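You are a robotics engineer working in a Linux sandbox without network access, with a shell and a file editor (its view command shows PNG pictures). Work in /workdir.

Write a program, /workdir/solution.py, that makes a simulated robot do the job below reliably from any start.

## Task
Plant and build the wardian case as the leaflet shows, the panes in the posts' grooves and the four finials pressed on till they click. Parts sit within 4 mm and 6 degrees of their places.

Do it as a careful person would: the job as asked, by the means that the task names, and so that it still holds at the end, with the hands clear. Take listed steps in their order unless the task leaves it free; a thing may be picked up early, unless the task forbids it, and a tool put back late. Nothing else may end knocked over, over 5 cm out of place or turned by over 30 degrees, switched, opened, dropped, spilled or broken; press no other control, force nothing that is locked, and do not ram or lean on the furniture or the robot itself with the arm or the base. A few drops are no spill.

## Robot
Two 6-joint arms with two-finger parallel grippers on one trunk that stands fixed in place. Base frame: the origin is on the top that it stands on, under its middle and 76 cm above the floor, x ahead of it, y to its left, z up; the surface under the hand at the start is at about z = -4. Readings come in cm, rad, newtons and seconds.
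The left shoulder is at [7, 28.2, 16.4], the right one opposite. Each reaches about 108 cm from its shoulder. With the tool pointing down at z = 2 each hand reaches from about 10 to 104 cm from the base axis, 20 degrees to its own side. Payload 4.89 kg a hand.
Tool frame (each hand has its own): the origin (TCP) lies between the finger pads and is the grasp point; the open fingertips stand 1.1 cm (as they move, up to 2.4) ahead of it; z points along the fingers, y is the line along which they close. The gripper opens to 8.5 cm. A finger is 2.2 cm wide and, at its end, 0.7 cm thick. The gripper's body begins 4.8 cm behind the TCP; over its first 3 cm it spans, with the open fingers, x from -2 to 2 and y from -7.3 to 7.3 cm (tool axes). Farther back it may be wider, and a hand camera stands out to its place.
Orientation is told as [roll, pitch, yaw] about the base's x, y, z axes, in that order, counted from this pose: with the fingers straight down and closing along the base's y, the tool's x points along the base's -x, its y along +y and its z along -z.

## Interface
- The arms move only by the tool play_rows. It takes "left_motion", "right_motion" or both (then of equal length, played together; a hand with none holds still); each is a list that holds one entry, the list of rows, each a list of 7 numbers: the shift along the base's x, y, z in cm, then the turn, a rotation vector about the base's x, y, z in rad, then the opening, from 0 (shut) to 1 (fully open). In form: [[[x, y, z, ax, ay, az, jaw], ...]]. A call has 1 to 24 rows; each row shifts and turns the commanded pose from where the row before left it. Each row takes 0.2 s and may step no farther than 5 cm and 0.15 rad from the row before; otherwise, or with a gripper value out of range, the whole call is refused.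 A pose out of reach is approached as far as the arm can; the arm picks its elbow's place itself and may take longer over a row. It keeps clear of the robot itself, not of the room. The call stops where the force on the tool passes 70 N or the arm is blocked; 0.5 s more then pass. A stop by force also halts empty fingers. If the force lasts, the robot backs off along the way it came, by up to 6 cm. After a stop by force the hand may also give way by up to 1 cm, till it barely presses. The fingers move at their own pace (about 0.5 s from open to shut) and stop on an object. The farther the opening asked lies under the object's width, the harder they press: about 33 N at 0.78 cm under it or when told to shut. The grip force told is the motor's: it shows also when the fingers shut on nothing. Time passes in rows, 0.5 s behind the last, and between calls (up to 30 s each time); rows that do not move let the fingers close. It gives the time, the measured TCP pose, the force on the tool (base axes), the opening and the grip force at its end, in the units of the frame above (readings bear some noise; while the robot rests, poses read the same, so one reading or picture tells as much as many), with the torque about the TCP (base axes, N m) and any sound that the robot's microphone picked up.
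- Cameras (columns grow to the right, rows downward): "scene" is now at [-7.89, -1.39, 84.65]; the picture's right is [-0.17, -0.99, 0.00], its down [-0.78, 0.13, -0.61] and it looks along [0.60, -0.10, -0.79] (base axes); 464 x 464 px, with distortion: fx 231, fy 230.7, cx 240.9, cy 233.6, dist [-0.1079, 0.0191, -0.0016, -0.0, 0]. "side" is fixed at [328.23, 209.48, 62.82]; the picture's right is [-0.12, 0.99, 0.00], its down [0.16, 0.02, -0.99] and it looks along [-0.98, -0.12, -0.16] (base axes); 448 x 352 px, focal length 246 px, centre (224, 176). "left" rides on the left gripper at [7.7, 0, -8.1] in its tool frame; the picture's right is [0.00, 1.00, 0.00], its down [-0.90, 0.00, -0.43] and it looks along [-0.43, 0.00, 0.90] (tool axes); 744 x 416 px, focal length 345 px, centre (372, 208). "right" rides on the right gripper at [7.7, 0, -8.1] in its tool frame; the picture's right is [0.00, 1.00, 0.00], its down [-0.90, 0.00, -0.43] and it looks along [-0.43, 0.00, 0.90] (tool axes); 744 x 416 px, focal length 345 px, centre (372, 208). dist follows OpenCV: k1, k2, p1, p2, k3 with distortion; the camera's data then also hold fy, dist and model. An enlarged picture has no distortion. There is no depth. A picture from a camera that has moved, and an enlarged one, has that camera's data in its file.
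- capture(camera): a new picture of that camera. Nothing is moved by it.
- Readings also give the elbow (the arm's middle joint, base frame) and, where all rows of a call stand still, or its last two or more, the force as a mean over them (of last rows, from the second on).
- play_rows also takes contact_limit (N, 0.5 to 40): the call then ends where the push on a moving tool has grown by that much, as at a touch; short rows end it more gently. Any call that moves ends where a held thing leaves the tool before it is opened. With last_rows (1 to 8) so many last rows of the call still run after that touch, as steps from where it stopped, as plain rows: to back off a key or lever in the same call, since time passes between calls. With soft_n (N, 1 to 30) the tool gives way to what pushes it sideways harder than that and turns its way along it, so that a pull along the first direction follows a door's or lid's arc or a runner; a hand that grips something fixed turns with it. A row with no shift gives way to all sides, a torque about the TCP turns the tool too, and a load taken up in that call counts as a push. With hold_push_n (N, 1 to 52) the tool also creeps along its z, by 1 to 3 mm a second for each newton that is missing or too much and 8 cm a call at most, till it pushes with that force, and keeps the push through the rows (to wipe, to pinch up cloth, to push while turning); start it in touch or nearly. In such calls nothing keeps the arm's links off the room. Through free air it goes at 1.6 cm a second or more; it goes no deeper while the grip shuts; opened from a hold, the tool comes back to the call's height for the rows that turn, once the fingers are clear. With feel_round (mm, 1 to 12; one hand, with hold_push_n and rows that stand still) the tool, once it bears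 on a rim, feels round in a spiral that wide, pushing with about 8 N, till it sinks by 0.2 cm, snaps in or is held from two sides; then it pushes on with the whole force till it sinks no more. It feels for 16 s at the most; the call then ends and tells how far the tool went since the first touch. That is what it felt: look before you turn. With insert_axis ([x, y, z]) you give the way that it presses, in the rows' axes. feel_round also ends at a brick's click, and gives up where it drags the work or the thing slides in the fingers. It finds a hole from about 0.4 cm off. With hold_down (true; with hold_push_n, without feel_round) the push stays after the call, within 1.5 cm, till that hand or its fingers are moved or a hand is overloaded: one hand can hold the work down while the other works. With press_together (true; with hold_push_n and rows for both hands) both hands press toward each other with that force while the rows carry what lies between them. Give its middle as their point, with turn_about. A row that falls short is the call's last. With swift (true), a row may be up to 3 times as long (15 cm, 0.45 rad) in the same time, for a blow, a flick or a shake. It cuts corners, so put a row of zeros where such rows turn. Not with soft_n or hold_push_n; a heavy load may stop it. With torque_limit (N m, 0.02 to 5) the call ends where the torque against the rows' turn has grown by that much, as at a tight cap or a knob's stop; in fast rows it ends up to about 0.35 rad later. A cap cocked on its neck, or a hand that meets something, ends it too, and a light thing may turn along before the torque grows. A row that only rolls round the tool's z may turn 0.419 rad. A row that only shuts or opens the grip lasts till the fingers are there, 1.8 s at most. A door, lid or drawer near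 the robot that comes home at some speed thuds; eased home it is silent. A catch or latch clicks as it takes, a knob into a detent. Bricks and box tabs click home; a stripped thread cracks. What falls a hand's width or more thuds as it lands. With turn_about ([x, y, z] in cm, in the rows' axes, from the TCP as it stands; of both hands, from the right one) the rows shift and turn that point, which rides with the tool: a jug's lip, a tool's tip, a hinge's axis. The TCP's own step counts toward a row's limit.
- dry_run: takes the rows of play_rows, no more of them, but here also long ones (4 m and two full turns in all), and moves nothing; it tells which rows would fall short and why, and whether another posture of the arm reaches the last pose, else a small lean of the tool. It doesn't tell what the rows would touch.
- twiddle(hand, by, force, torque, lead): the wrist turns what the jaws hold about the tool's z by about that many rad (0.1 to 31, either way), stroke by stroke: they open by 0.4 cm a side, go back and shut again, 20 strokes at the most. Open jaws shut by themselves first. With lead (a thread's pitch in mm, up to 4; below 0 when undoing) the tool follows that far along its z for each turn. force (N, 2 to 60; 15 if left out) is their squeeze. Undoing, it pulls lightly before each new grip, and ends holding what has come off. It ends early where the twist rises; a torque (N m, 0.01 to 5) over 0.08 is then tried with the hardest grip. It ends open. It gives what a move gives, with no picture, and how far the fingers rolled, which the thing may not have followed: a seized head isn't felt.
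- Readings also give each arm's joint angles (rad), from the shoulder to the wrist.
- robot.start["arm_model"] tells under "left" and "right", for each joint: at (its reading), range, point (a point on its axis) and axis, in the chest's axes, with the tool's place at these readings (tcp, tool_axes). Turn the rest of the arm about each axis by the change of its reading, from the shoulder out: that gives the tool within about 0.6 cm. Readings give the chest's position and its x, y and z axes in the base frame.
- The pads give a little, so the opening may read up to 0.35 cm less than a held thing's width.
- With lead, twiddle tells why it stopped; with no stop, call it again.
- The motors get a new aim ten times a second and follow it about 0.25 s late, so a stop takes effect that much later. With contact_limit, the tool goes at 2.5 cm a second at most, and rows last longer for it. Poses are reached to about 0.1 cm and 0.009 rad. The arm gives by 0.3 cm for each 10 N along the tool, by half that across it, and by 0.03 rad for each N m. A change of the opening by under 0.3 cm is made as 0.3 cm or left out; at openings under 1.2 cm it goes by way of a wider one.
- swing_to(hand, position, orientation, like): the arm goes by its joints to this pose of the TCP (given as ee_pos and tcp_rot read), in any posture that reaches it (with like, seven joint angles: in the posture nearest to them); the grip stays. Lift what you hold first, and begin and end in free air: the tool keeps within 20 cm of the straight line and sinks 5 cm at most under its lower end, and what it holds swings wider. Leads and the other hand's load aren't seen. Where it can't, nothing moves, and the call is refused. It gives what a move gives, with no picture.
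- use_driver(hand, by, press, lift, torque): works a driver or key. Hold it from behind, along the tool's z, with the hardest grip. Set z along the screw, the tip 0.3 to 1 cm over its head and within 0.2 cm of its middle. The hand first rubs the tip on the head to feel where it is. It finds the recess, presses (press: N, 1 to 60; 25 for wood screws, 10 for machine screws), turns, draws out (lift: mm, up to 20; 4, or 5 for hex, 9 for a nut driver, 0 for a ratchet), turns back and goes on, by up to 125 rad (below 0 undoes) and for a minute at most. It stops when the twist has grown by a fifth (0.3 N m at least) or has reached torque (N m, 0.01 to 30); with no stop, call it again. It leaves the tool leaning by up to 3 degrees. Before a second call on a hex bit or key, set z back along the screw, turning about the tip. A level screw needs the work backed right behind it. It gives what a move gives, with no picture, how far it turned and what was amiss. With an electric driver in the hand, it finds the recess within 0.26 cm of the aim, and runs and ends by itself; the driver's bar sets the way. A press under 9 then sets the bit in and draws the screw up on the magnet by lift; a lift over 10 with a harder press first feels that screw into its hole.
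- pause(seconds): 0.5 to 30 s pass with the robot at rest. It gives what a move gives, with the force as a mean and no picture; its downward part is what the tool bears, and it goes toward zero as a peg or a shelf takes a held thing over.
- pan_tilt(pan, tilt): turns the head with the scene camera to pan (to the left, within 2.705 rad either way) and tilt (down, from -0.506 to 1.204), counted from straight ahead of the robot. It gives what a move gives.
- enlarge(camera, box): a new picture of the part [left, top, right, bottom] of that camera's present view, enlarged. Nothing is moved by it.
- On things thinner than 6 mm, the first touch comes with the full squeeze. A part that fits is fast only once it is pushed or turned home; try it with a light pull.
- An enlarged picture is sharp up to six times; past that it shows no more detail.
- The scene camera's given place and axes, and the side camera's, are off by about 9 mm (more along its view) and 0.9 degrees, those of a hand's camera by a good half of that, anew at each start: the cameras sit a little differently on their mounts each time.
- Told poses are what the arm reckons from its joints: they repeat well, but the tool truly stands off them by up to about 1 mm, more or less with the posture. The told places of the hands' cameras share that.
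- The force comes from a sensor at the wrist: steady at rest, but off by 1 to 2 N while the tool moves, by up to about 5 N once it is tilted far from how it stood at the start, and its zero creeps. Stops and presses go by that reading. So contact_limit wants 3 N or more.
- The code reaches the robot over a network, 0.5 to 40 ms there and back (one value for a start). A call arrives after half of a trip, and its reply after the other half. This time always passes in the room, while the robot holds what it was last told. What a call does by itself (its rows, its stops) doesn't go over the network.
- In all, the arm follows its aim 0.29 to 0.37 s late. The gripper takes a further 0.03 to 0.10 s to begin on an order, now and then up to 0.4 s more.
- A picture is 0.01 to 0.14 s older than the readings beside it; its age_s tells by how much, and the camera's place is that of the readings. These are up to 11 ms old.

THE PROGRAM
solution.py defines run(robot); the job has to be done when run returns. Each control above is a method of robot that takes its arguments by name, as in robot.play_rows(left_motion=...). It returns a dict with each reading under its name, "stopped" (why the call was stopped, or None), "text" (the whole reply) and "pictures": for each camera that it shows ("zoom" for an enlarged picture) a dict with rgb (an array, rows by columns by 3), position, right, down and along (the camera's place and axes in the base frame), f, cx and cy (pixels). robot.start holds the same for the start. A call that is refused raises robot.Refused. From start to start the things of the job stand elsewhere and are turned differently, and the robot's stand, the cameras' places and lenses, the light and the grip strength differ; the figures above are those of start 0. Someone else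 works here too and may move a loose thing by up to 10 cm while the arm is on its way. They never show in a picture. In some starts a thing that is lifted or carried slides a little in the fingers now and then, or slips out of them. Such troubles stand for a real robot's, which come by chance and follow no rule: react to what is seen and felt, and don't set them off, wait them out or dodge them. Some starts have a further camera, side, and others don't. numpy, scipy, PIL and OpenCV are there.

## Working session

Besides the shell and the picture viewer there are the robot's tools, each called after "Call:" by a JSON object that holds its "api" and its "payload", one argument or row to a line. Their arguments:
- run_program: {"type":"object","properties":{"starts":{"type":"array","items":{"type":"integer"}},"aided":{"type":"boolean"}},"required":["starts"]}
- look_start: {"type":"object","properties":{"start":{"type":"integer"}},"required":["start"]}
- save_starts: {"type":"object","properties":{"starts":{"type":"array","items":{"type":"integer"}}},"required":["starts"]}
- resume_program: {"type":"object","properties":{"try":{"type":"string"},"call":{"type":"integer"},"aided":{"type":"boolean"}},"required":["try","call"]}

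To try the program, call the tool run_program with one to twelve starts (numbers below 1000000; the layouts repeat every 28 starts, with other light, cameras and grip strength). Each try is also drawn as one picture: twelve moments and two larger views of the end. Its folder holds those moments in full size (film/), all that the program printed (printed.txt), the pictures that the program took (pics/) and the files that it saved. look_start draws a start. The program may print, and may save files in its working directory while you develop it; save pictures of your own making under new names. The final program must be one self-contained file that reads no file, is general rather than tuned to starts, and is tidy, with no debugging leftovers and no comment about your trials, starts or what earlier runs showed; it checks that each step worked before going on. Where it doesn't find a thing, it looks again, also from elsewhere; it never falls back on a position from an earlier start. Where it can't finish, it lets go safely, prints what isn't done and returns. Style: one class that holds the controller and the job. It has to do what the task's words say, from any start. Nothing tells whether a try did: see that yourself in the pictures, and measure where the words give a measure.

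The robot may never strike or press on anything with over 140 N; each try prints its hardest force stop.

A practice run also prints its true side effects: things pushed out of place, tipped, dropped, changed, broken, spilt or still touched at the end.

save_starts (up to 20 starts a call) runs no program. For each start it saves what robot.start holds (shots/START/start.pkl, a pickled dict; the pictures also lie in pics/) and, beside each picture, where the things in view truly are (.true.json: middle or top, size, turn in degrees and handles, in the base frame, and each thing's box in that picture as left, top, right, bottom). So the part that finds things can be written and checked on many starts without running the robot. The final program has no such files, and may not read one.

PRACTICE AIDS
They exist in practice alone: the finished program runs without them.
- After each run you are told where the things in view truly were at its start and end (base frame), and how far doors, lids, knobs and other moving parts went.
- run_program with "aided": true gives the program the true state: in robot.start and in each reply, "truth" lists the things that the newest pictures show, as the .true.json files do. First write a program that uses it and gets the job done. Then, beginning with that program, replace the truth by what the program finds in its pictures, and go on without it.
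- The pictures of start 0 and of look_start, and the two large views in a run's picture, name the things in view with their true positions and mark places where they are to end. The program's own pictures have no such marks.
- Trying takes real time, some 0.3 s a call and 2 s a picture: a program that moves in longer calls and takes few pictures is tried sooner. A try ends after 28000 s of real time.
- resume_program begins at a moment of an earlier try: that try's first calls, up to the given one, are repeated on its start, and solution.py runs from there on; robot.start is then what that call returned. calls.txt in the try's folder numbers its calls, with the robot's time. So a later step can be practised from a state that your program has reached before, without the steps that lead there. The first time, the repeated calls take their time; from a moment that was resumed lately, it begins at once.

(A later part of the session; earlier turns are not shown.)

```bash
cd /workdir; wc src/*; cat src/a_geom.py
```

```text
  253  1704 11468 src/a_geom.py
  194  1388 10658 src/b_vis.py
    4    32   241 src/build.sh
  591  3888 32343 src/c_ctl.py
  228  1144 10874 src/d_job.py
   64   331  4874 src/hooks.py
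   12    53   685 src/x_models.py
    3     7   111 src/x_survey.py
 1349  8547 71254 total
"""Plants and builds the wardian case as its leaflet shows.

The left arm does all the work.  The plinth is found first and serves to calibrate the hand camera
and the scene camera.  Each part is then found by its colour and outline, taken with a grasp that
is planned against everything near it, measured in the fingers, lowered by touch and checked in its
seat.  Lengths are in cm, angles in rad, and poses are 4 x 4 matrices in the base frame unless
they are said to be in the kit frame (origin at the middle of the plinth's top, y toward its plate).
"""
import contextlib
import functools
import itertools
import math
from types import SimpleNamespace as Record

import cv2
import numpy as np
from scipy.linalg import block_diag
from scipy.optimize import least_squares
from scipy.spatial.transform import Rotation

X, Y, Z = np.eye(3)
inv, norm = np.linalg.inv, np.linalg.norm


class Trouble(Exception):
    """A step did not work out."""


# ---------------------------------------------------------------- geometry

def pose(place=(0, 0, 0), turn=(0, 0, 0)):
    T = np.eye(4)
    T[:3, :3] = cv2.Rodrigues(np.array(turn, float))[0]
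    T[:3, 3] = place
    return T


def pose_along(place, z, x):
    """The pose with this z axis whose x axis lies as near to x as it can."""
    y = np.cross(z, x)
    y /= norm(y)
    T = pose(place)
    T[:3, :3] = np.c_[np.cross(y, z), y, z]
    return T


def raised(T, height):
    return pose(height * Z) @ T


def moved(T, points):
    """Points under one pose, or under each of a stack of poses."""
    shift = T[..., None, :3, 3] if T.ndim == 3 else T[:3, 3]
    return np.asarray(points) @ np.swapaxes(T[..., :3, :3], -1, -2) + shift


def nudged(T, frame, steps):
    """T after each of the steps (shift and turn), which are told in the given frame."""
    D = np.tile(np.eye(4), (len(steps), 1, 1))
    D[:, :3, :3] = Rotation.from_rotvec(steps[:, 3:]).as_matrix()
    D[:, :3, 3] = steps[:, :3]
    return frame @ D @ (inv(frame) @ T)


def step_between(A, B):
    """The shift and the turn, in base axes, that lead from A to B."""
    return np.r_[B[:3, 3] - A[:3, 3], Rotation.from_matrix(B[:3, :3] @ A[:3, :3].T).as_rotvec()]


def heading(angle):
    return np.array([math.cos(angle), math.sin(angle), 0.0])


def around(count, span=2 * math.pi):
    return np.arange(count) * span / count


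def ramp(value, low, high):
    return np.clip((value - low) / (high - low), 0, 1)


def box(x, y, z):
    """A box as its lowest and highest corner; a single number stands for that much either way."""
    return np.sort([(-v, v) if np.isscalar(v) else v for v in (x, y, z)], axis=1).T.astype(float)


def corners(bounds):
    return np.array(list(itertools.product(*bounds.T)))


def skin(bounds, spacing):
    """Points all over a box's faces."""
    lines = [np.linspace(a, b, math.ceil((b - a) / spacing) + 1) for a, b in bounds.T]
    points = np.array(list(itertools.product(*lines)))
    return points[((points == bounds[0]) | (points == bounds[1])).any(1)]


def turned(*profile):
    """The corners of a convex turned piece, from (height, radius) pairs."""
    return np.array([r * heading(a) + h * Z for h, r in profile for a in around(24)])


def bar(a, b, half):
    return moved(pose_along(a, np.subtract(b, a) / math.dist(a, b), Z),
                 corners(box(half, half, (0, math.dist(a, b)))))


def solids(placed):
    """(pose, box) pairs packed for the distance and line-of-sight tests."""
    return Record(axes=np.array([T[:3, :3] for T, _ in placed]),
                  middle=np.array([moved(T, b.mean(0)) for T, b in placed]),
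                  half=np.array([(b[1] - b[0]) / 2 for _, b in placed]))


def gaps(points, boxes):
    """The signed distance of each point (columns) from each box (rows)."""
    beyond = np.abs((points - boxes.middle[:, None]) @ boxes.axes) - boxes.half[:, None]
    return norm(np.maximum(beyond, 0), axis=2) + np.minimum(beyond.max(2), 0)


def hidden(points, eye, boxes, balls):
    """Which points a box or a ball (x, y, z, radius) hides from the eye."""
    way = eye - points
    start = (points - boxes.middle[:, None]) @ boxes.axes
    slope = way @ boxes.axes + 1e-9
    half = np.maximum(boxes.half[:, None] - 0.1, 0.02) * np.sign(slope)
    enter, leave = ((-half - start) / slope).max(2), ((half - start) / slope).min(2)
    behind_box = (enter < leave) & (leave > 0) & (leave < 1)
    offset = balls[:, None, :3] - points
    along = np.clip((offset * way).sum(2) / (way * way).sum(1), 0, 1)
    behind_ball = norm(offset - along[..., None] * way, axis=2) < balls[:, 3:]
    return behind_box.any(0) | behind_ball.any(0)


# ---------------------------------------------------------------- the hand

def fingertip(width):
    """How far the fingertips stand ahead of the TCP at this opening."""
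    return 2.4 - 5.715 + math.sqrt(5.715 ** 2 - (width / 2 - 0.6) ** 2)


@functools.lru_cache(maxsize=64)
def hand_shape(width):
    """The hand in its tool frame: boxes, and balls on them that include a safety margin."""
    tip, pad = fingertip(width), width / 2
    fingers, body = [], [box(2, 4.1, (-10.4, -4.8)), box(2.9, 2.9, (-14, -10.3)),
                         box((-5.4, -3), 2, (-12, -8.2)), box((3, 7), 1, (-12.6, -10.4)),
                         box((6.8, 9.9), 3, (-11.4, -8.2))]
    for side in (1, -1):
        fingers += [box(1.1, (side * pad, side * (pad + 0.7)), (tip - 3.8, tip)),
                    box(1.1, (side * (pad + 0.7), side * (pad + 1.4)), (tip - 3.8, tip - 0.5))]
        body += [box(1.4, (side * (pad + 0.6), side * (3.7 + 0.3 * width)), (-3.2, -1.3)),
                 box(1.6, (side * (pad + 0.6), side * (4.9 + 0.25 * width)), (-4.8, -3.2)),
                 box(1.9, (side * 4.1, side * (6.2 + 0.16 * width)), (-9.2, -4.8))]
    balls = [(*p, 0) for b in fingers for p in skin(b, 0.75)]
    balls += [(*p, 0.5) for b in body for p in skin(b, 1.6)]
    return Record(boxes=fingers + body, balls=np.array(balls))


# ---------------------------------------------------------------- the kit

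def kind(pieces, boxes, width, spins, radius=None, entry=0.0, clear=False, marks=()):
    """A kind of part, with its origin at the middle of its foot and z up when it stands.

    pieces: convex coloured pieces that make its outline; boxes: the room that it takes;
    width: between the fingers; spins: how many turns about z leave it the same (24: round);
    radius: the height of its axis when it lies; entry: how far over its seat it first meets it;
    clear: it hides nothing; marks: flat convex patches that face up.
    """
    return Record(pieces=pieces, boxes=boxes, width=width, spins=spins, radius=radius, entry=entry, clear=clear,
                  marks=marks, middle=np.vstack([p for p, _ in pieces or marks]).mean(0) * Z,
                  corners=np.vstack([corners(b) for b in boxes]))


def pot(colour, height):
    return kind([(turned((0, 1.1), (0.25, 1.26), (2.25, 1.42)), colour), (turned((2.25, 1.54), (3.25, 1.54)), colour)],
                [box(1.54, 1.54, (0, 3.3)), box(1.2, 1.2, (3.3, height))], 3.08, 24, 1.54, 1.0,
                marks=[(turned((3.22, 1.3)), 'dark')])


def pane(half):
    edging = [box(half, 0.15, (0, 0.3)), box(half, 0.15, (8.1, 8.4)),
              box((-half, 0.3 - half), 0.15, (0, 8.4)), box((half - 0.3, half), 0.15, (0, 8.4))]
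    return kind([(corners(b), 'copper') for b in edging], [box(half, 0.15, (0, 8.4))], 0.29, 2,
                entry=8.5, clear=True)


def top_frame():
    rails = [b for s in (1, -1) for b in (box(7.6, (s * 3.7, s * 5.6), (0, 0.8)),
                                          box((s * 5.7, s * 7.6), 5.6, (0, 0.8)))]
    return kind([(corners(b), 'teal') for b in rails], rails, 1.89, 2, entry=1.8)


def roof():
    teal = [bar((-2.2, 0, 4.22), (2.2, 0, 4.22), 0.1)]
    for s in (1, -1):
        teal += [corners(b) for b in (box(5, (s * 3.6, s * 4.2), (0.7, 1)), box((s * 5.6, s * 6.2), 3, (0.7, 1)),
                                      box(5.6, (s * 3.15, s * 3.58), (0, 1)), box((s * 5.15, s * 5.6), 3.58, (0, 1)))]
        teal += [bar((s * 5.45, t * 3.45, 1.1), (s * 2.2, 0, 4.22), 0.1) for t in (1, -1)]
    knob = turned((4.7, 0.5), (5.05, 0.9), (6.13, 0.9), (6.4, 0.64))
    return kind([(p, 'teal') for p in teal] + [(knob, 'brass')],
                [box(6.2, 4.2, (0, 2.2)), box(4.3, 2.3, (2.2, 4.4)), box(0.9, 0.9, (4.4, 6.4))],
                1.8, 2, entry=3.4, clear=True)


def plinth():
    rims = ([corners(box(8.2, 6.2, 0))] + [corners(box(0.64, 0.64, 0)) + (x, y, 0) for x, y in CORNERS]
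            + [turned((0, 1.42)) + (x, y, 0) for x, y in WELLS])
    return kind([], [box(8.2, 6.2, (-2.4, 0))], 0, 2, marks=[(rim, 'plain') for rim in rims])


# In the kit frame: the heights of the board and the table, the case's corners and the pots' wells.
BOARD, TABLE = -2.4, -3.6
CORNERS = [(6.6, -4.6), (6.6, 4.6), (-6.6, -4.6), (-6.6, 4.6)]
WELLS = [(3.6, 0), (0, 0), (-3.6, 0)]

KINDS = {
    'red pot': pot('red', 6.0), 'green pot': pot('green', 6.8), 'yellow pot': pot('yellow', 6.1),
    'post': kind([(corners(box(0.95, 0.95, (1.4, 9.9))), 'teal'), (corners(box(0.6, 0.6, (0, 1.4))), 'teal'),
                  (turned((9.9, 0.38), (11.5, 0.38), (11.7, 0.3)), 'brass')],
                 [box(0.95, 0.95, (1.4, 9.9)), box(0.4, 0.4, (0, 11.7))], 1.89, 4, 0.95, 1.4),
    'long pane': pane(6.0), 'short pane': pane(4.0), 'frame': top_frame(), 'roof': roof(),
    'finial': kind([(turned((0, 0.75), (1.3, 0.75), (1.6, 0.42)), 'brass'),
                    (turned((1.6, 0.42), (2.0, 0.56), (2.35, 0.42), (2.7, 0.1)), 'brass')],
                   [box(0.75, 0.75, (0, 1.5)), box(0.5, 0.5, (1.5, 2.7))], 1.48, 24, 0.75, 0.9),
    'plinth': plinth(),
}
POTS = ('red pot', 'green pot', 'yellow pot')

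# The racks that the kit comes in, and all else that is fixed to its board, in the kit frame.
STORES = {'post': [(15.9 + 6.2 * i, 5.8, BOARD) for i in range(4)],
          'long pane': [(31.8, y, BOARD) for y in (-10.5, -2.5)],
          'short pane': [(17.8, y, BOARD) for y in (-10.5, -2.5)],
          'frame': [(0, -15.8, -1.2)]}
TOPS = [box(80, 80, (-10, TABLE)), box(39, (-22, 10), (TABLE, BOARD)), box(8.2, 6.2, (BOARD, 0))]
FIXTURES = (TOPS + [box((s * 6.2, s * 9), (t * 4.2, t * 7), (BOARD, -1.2)) for s in (1, -1) for t in (1, -1)]
            + [box((x - 1.2, x + 1.2), (y - 1.2, y + 1.2), (z, -1)) for x, y, z in STORES['post']]
            + [box((x - half, x + half), (y - 0.65, y + 0.65), (z, -0.4))
               for name, half in (('long pane', 6.6), ('short pane', 4.6)) for x, y, z in STORES[name]]
            + [box((x - 0.5, x + 0.5), (-22, -9.6), (BOARD, -1.2)) for x in (3.3, -3.3)])

# The leaflet's steps in their order, with each part's seats in the kit frame.  Seen from the
# plate, the red plant stands on the left, the green one in the middle, the yellow one on the right.
STEPS = ([(name, [pose((x, y, -1))]) for name, (x, y) in zip(POTS, WELLS)]
         + [('post', [pose((x, y, -1.4)) for x, y in CORNERS]),
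            ('long pane', [pose((0, y, 0)) for y in (-4.6, 4.6)]),
            ('short pane', [pose((x, 0, 0), Z * math.pi / 2) for x in (6.6, -6.6)]),
            ('frame', [pose((0, 0, 8.5))]),
            ('finial', [pose((x, y, 9.4)) for x, y in CORNERS]),
            ('roof', [pose((0, 0, 8.6))])])

# The robot's own stand, and the room beyond the right edge of the work.
SURROUNDINGS = [box((-60, 16), 90, (-20, 0)), box((20, 130), (-90, -38), (-10, 70))]
```

```bash
cd /workdir; cat src/b_vis.py
```

```text
# ---------------------------------------------------------------- pictures

def log_chroma(rgb):
    """log(R/G), log(G/B) and log brightness; the first two hardly change in shadow."""
    light = np.log(cv2.GaussianBlur(rgb.astype(np.float32), (0, 0), 1.0) + 10)
    return np.dstack([light[..., 0] - light[..., 1], light[..., 1] - light[..., 2], light.mean(2)])


# How much a pixel looks like each material, from its chroma less that of the board and from how
# much darker it is than its surroundings.  Teal paint mirrors the wood at a flat angle and pales
# in glare, so darkness and a cool tint count for it too.
COLOURS = {
    'teal': lambda a, b, dark: (0.5 * ramp(0.5 * b - a, 0.08, 0.25) * ramp(b, 0.35, 0.15)
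                                + 0.5 * ramp(dark - a - 0.5 * np.minimum(b, 0), 0.2, 0.55)),
    'brass': lambda a, b, dark: ramp(b, 0.12, 0.45) * ramp(a, -0.35, -0.2),
    'copper': lambda a, b, dark: ramp(a + b, 0.15, 0.55) * ramp(a, 0.03, 0.2),
    'red': lambda a, b, dark: ramp(a - 0.5 * b, 0.1, 0.65),
    'green': lambda a, b, dark: ramp(b - a, 0.2, 0.7) * ramp(-a, 0.1, 0.3) * ramp(b, -0.1, 0.15),
    'yellow': lambda a, b, dark: ramp(b - np.maximum(a, 0), 0.1, 0.5) * ramp(a, -0.35, -0.2),
    'dark': lambda a, b, dark: ramp(dark, 0.3, 1.1) * ramp(np.hypot(a + 0.15, b + 0.25), 0.7, 0.3),
    'plain': lambda a, b, dark: 0 * a,
}

# How far, in cm, a part may appear out of place in each camera in spite of the calibration.
DRIFT = {'left': 0.02, 'scene': 0.06}


def develop(view, board_colour):
    """Prepares a picture for matching."""
    view.maps = {}
    view.light = np.log(cv2.GaussianBlur(view.rgb.astype(np.float32), (0, 0), 0.8) + 20)
    view.chroma = log_chroma(view.rgb) - board_colour
    shade = view.chroma[..., 2]
    around_it = cv2.dilate(cv2.blur(shade, (9, 9)), np.ones((61, 61), np.uint8))
    view.dark = cv2.blur(around_it, (31, 31)) - shade


def likeness(view, colour, blur=0.0):
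    """The picture as a map of one material, blurred by some pixels."""
    key = colour, round(blur)
    if key not in view.maps:
        plain = np.float32(COLOURS[colour](view.chroma[..., 0], view.chroma[..., 1], view.dark))
        view.maps[key] = cv2.GaussianBlur(plain, (0, 0), key[1]) if key[1] else plain
    return view.maps[key]


def project(view, points):
    local = (points - view.pose[:3, 3]) @ view.pose[:3, :3]
    return view.f * local[..., :2] / np.maximum(local[..., 2:], 0.5) + view.centre


def on_level(view, pixel, z):
    ray = view.pose[:3, :3] @ np.r_[(pixel - view.centre) / view.f, 1]
    return view.pose[:3, 3] + ray * (z - view.pose[2, 3]) / ray[2]


def sample(image, pixels):
    """The image's values at a 2-d array of places."""
    return cv2.remap(image, np.float32(pixels), None, cv2.INTER_LINEAR, borderMode=cv2.BORDER_REPLICATE)


def outline(view, shape, T, blockers, spacing):
    """The part's outline where it shows: points in its own frame, inward normals and colours."""
    sight = view.pose[:3, 3] - moved(T, shape.middle)
    scale = view.f / norm(sight)
    marks = shape.marks if sight @ T[:3, 2] > 0.3 * norm(sight) else ()
    hulls, found = [], []
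    for number, (points, colour) in enumerate((*shape.pieces, *marks)):
        flat = project(view, moved(T, points))
        order = cv2.convexHull(np.float32(flat), returnPoints=False)[:, 0]
        points, flat = points[order], flat[order]
        edge = np.roll(flat, -1, 0) - flat
        length = norm(edge, axis=1) + 1e-9
        inward = edge[:, ::-1] * (-1, 1) / length[:, None]
        hulls.append((inward, (inward * flat).sum(1)))
        ends = np.cumsum(length)
        at = np.arange(0.5, ends[-1] / (spacing * scale)) * spacing * scale
        i = np.minimum(np.searchsorted(ends, at), len(ends) - 1)
        share = ((ends[i] - at) / length[i])[:, None]
        found.append((share * points[i] + (1 - share) * np.roll(points, -1, 0)[i], inward[i],
                      [colour] * len(i), [number] * len(i)))
    points, normals, colours, numbers = (np.concatenate(column) for column in zip(*found))
    placed = moved(T, points)
    pixels = project(view, placed)
    keep = (pixels > 4).all(1) & (pixels < np.subtract(view.rgb.shape[1::-1], 5)).all(1)
    keep &= ~hidden(placed, view.pose[:3, 3], blockers, view.balls)
    outside = pixels - normals * (1 + 0.08 * scale)
    for inward, offsets in hulls[:len(shape.pieces)]:
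        keep &= (outside @ inward.T < offsets).any(1) | (numbers >= len(shape.pieces))
    return Record(view=view, scale=scale, points=points[keep], normals=normals[keep], colours=colours[keep])


def contrast(line, pixels, depth):
    """The evidence for the outline at these pixels: its material inside only, or at least an edge."""
    depth = max(depth * line.scale, 1.5)
    inside, outside = pixels + depth * line.normals, pixels - depth * line.normals
    edge = np.abs(sample(line.view.light, inside) - sample(line.view.light, outside)).max(2)
    result = np.minimum(edge, 0.25) * np.where(line.colours == 'plain', 3.0, 0.8)
    for colour in set(line.colours):
        mine = line.colours == colour
        field = likeness(line.view, colour, 0.5 * depth)
        rise = sample(field, inside[:, mine]) - sample(field, outside[:, mine])
        result[:, mine] += np.maximum(rise, 0.2 * rise)
    return result


def find_edges(line, T, radius):
    """For each outline point the nearest good edge in the picture: its place and its worth."""
    reach = max(radius * line.scale, 2.5)
    steps = np.linspace(-1.2, 1.2, 31) * reach
    pixels = project(line.view, moved(T, line.points)) + steps[:, None, None] * line.normals
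    sideways = line.normals[:, ::-1] * (-1, 1) * max(1.0, 0.03 * line.scale)
    gradient = norm(sum(np.exp(sample(line.view.light, pixels + k * sideways + line.normals))
                        - np.exp(sample(line.view.light, pixels + k * sideways - line.normals))
                        for k in (-1, 0, 1)), axis=2)
    worth = contrast(line, pixels, 0.07)[1:-1]
    before, here, after = gradient[:-2], gradient[1:-1], gradient[2:]
    score = (np.sqrt(here) * np.clip(worth, 0, 0.6) * ((here >= before) & (here > after))
             * np.exp(-(steps[1:-1, None] / reach) ** 2))
    best = score.argmax(0), np.arange(len(line.points))
    curve = np.minimum(before[best] - 2 * here[best] + after[best], -1e-6)
    fine = np.clip(0.5 * (before[best] - after[best]) / curve, -0.5, 0.5) * (steps[1] - steps[0])
    line.edges = pixels[1:-1][best] + fine[:, None] * line.normals
    line.worth = ramp(worth[best], 0.08, 0.38) * (score[best] > 0)
    return line


def misses(lines, poses):
    """How far, in cm, each outline point lies from its edge under each pose."""
    return np.hstack([((project(k.view, moved(poses, k.points)) - k.edges) * k.normals).sum(2) / k.scale
                      for k in lines])


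def fit(views, blockers, shape, guesses, reach, slack, frame=None):
    """The pose near one of the guesses in which the shape's outline matches the pictures best.

    reach (how far to search) and slack (how far it is likely to be off) are shifts and turns in
    the frame, by default level axes through the part's middle.  support is the matched share.
    """
    def lines_at(T, spacing):
        lines = [outline(v, shape, T, b, spacing) for v, b in zip(views, blockers)]
        return [k for k in lines if len(k.points)]

    def search(guess, axes):
        lines, chance = lines_at(guess, 0.15 + 0.05 * size), np.random.default_rng(0)
        count = int(np.clip(np.prod(1 + reach * np.repeat((1, size), 3) / 0.14), 60, 2500))
        steps = chance.uniform(-1, 1, (count, 6)) * reach
        for depth, spread in ((0.3, 0.15), (0.2, 0.06), (0.12, 0)):
            poses = nudged(guess, axes, steps)
            score = sum(contrast(k, project(k.view, moved(poses, k.points)), depth).sum(1) for k in lines)
            score = score / (sum(len(k.points) for k in lines) + 5) - 0.01 * ((steps / slack) ** 2).sum(1)
            steps = steps[np.argsort(-score)[:10]].repeat(20, 0)
            steps += chance.normal(size=steps.shape) * reach * spread
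        return score.max(), guess, axes, steps[0]

    def refine(guess, axes, step, radii):
        """Draws the outline onto the edges; each picture may also be shifted a little as a whole."""
        for radius in radii:
            T = nudged(guess, axes, step[None])[0]
            lines = [find_edges(k, T, radius) for k in lines_at(T, 0.12)]
            if not lines:
                return Record(support=0.0, pose=guess, lines=[])
            worth, shifts = np.hstack([k.worth for k in lines]), block_diag(*(k.normals.T for k in lines))
            spread = np.r_[slack, np.repeat([DRIFT[k.view.camera] for k in lines], 2)]
            state = np.r_[step, np.zeros(len(shifts))]
            for _ in range(4):
                miss = misses(lines, nudged(guess, axes, state[:6] + 1e-4 * np.eye(7, 6, -1)))
                slope, miss = np.vstack([(miss[1:] - miss[0]) / 1e-4, shifts]), miss[0] + state[6:] @ shifts
                weighted = slope * worth / (1 + (3 * miss / radius) ** 2) / 0.12 ** 2
                state -= np.linalg.solve(weighted @ slope.T + np.diag(spread ** -2.0),
                                         weighted @ miss + state / spread ** 2)
            step = state[:6]
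        support = (worth * ramp(np.abs(miss), 0.12, 0.05)).sum() / (len(worth) + 10)
        return Record(support=support - 0.004 * ((state / spread) ** 2).sum(), lines=lines,
                      pose=nudged(guess, axes, step[None])[0])

    reach, slack = np.array(reach), np.array(slack)
    size = norm(shape.corners - shape.middle, axis=1).max()
    starts = [(T, pose(moved(T, shape.middle)) if frame is None else frame) for T in guesses]
    rough = sorted((search(*start) for start in starts if reach.any()), key=lambda r: -r[0])[:4]
    fits = [refine(*starts[0], np.zeros(6), (0.15, 0.12))] + [refine(*r[1:], (0.3, 0.2, 0.12, 0.12)) for r in rough]
    return max(fits, key=lambda found: found.support)


def blobs(view, colour, explained, smallest):
    """The middles of the patches of a colour, of at least so many pixels, outside the explained hulls."""
    mask = np.uint8(likeness(view, colour) > 0.7)
    for hull in explained:
        cv2.fillConvexPoly(mask, cv2.convexHull(np.int32(np.clip(project(view, hull), -4000, 4000))), 0)
    count, labels = cv2.connectedComponents(cv2.dilate(mask, np.ones((5, 5), np.uint8)))
    patches = [np.argwhere((labels == i) & (mask > 0))[:, ::-1] for i in range(1, count)]
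    return [(p.min(0) + p.max(0)) / 2 for p in sorted(patches, key=len, reverse=True)[:6] if len(p) >= smallest]
```

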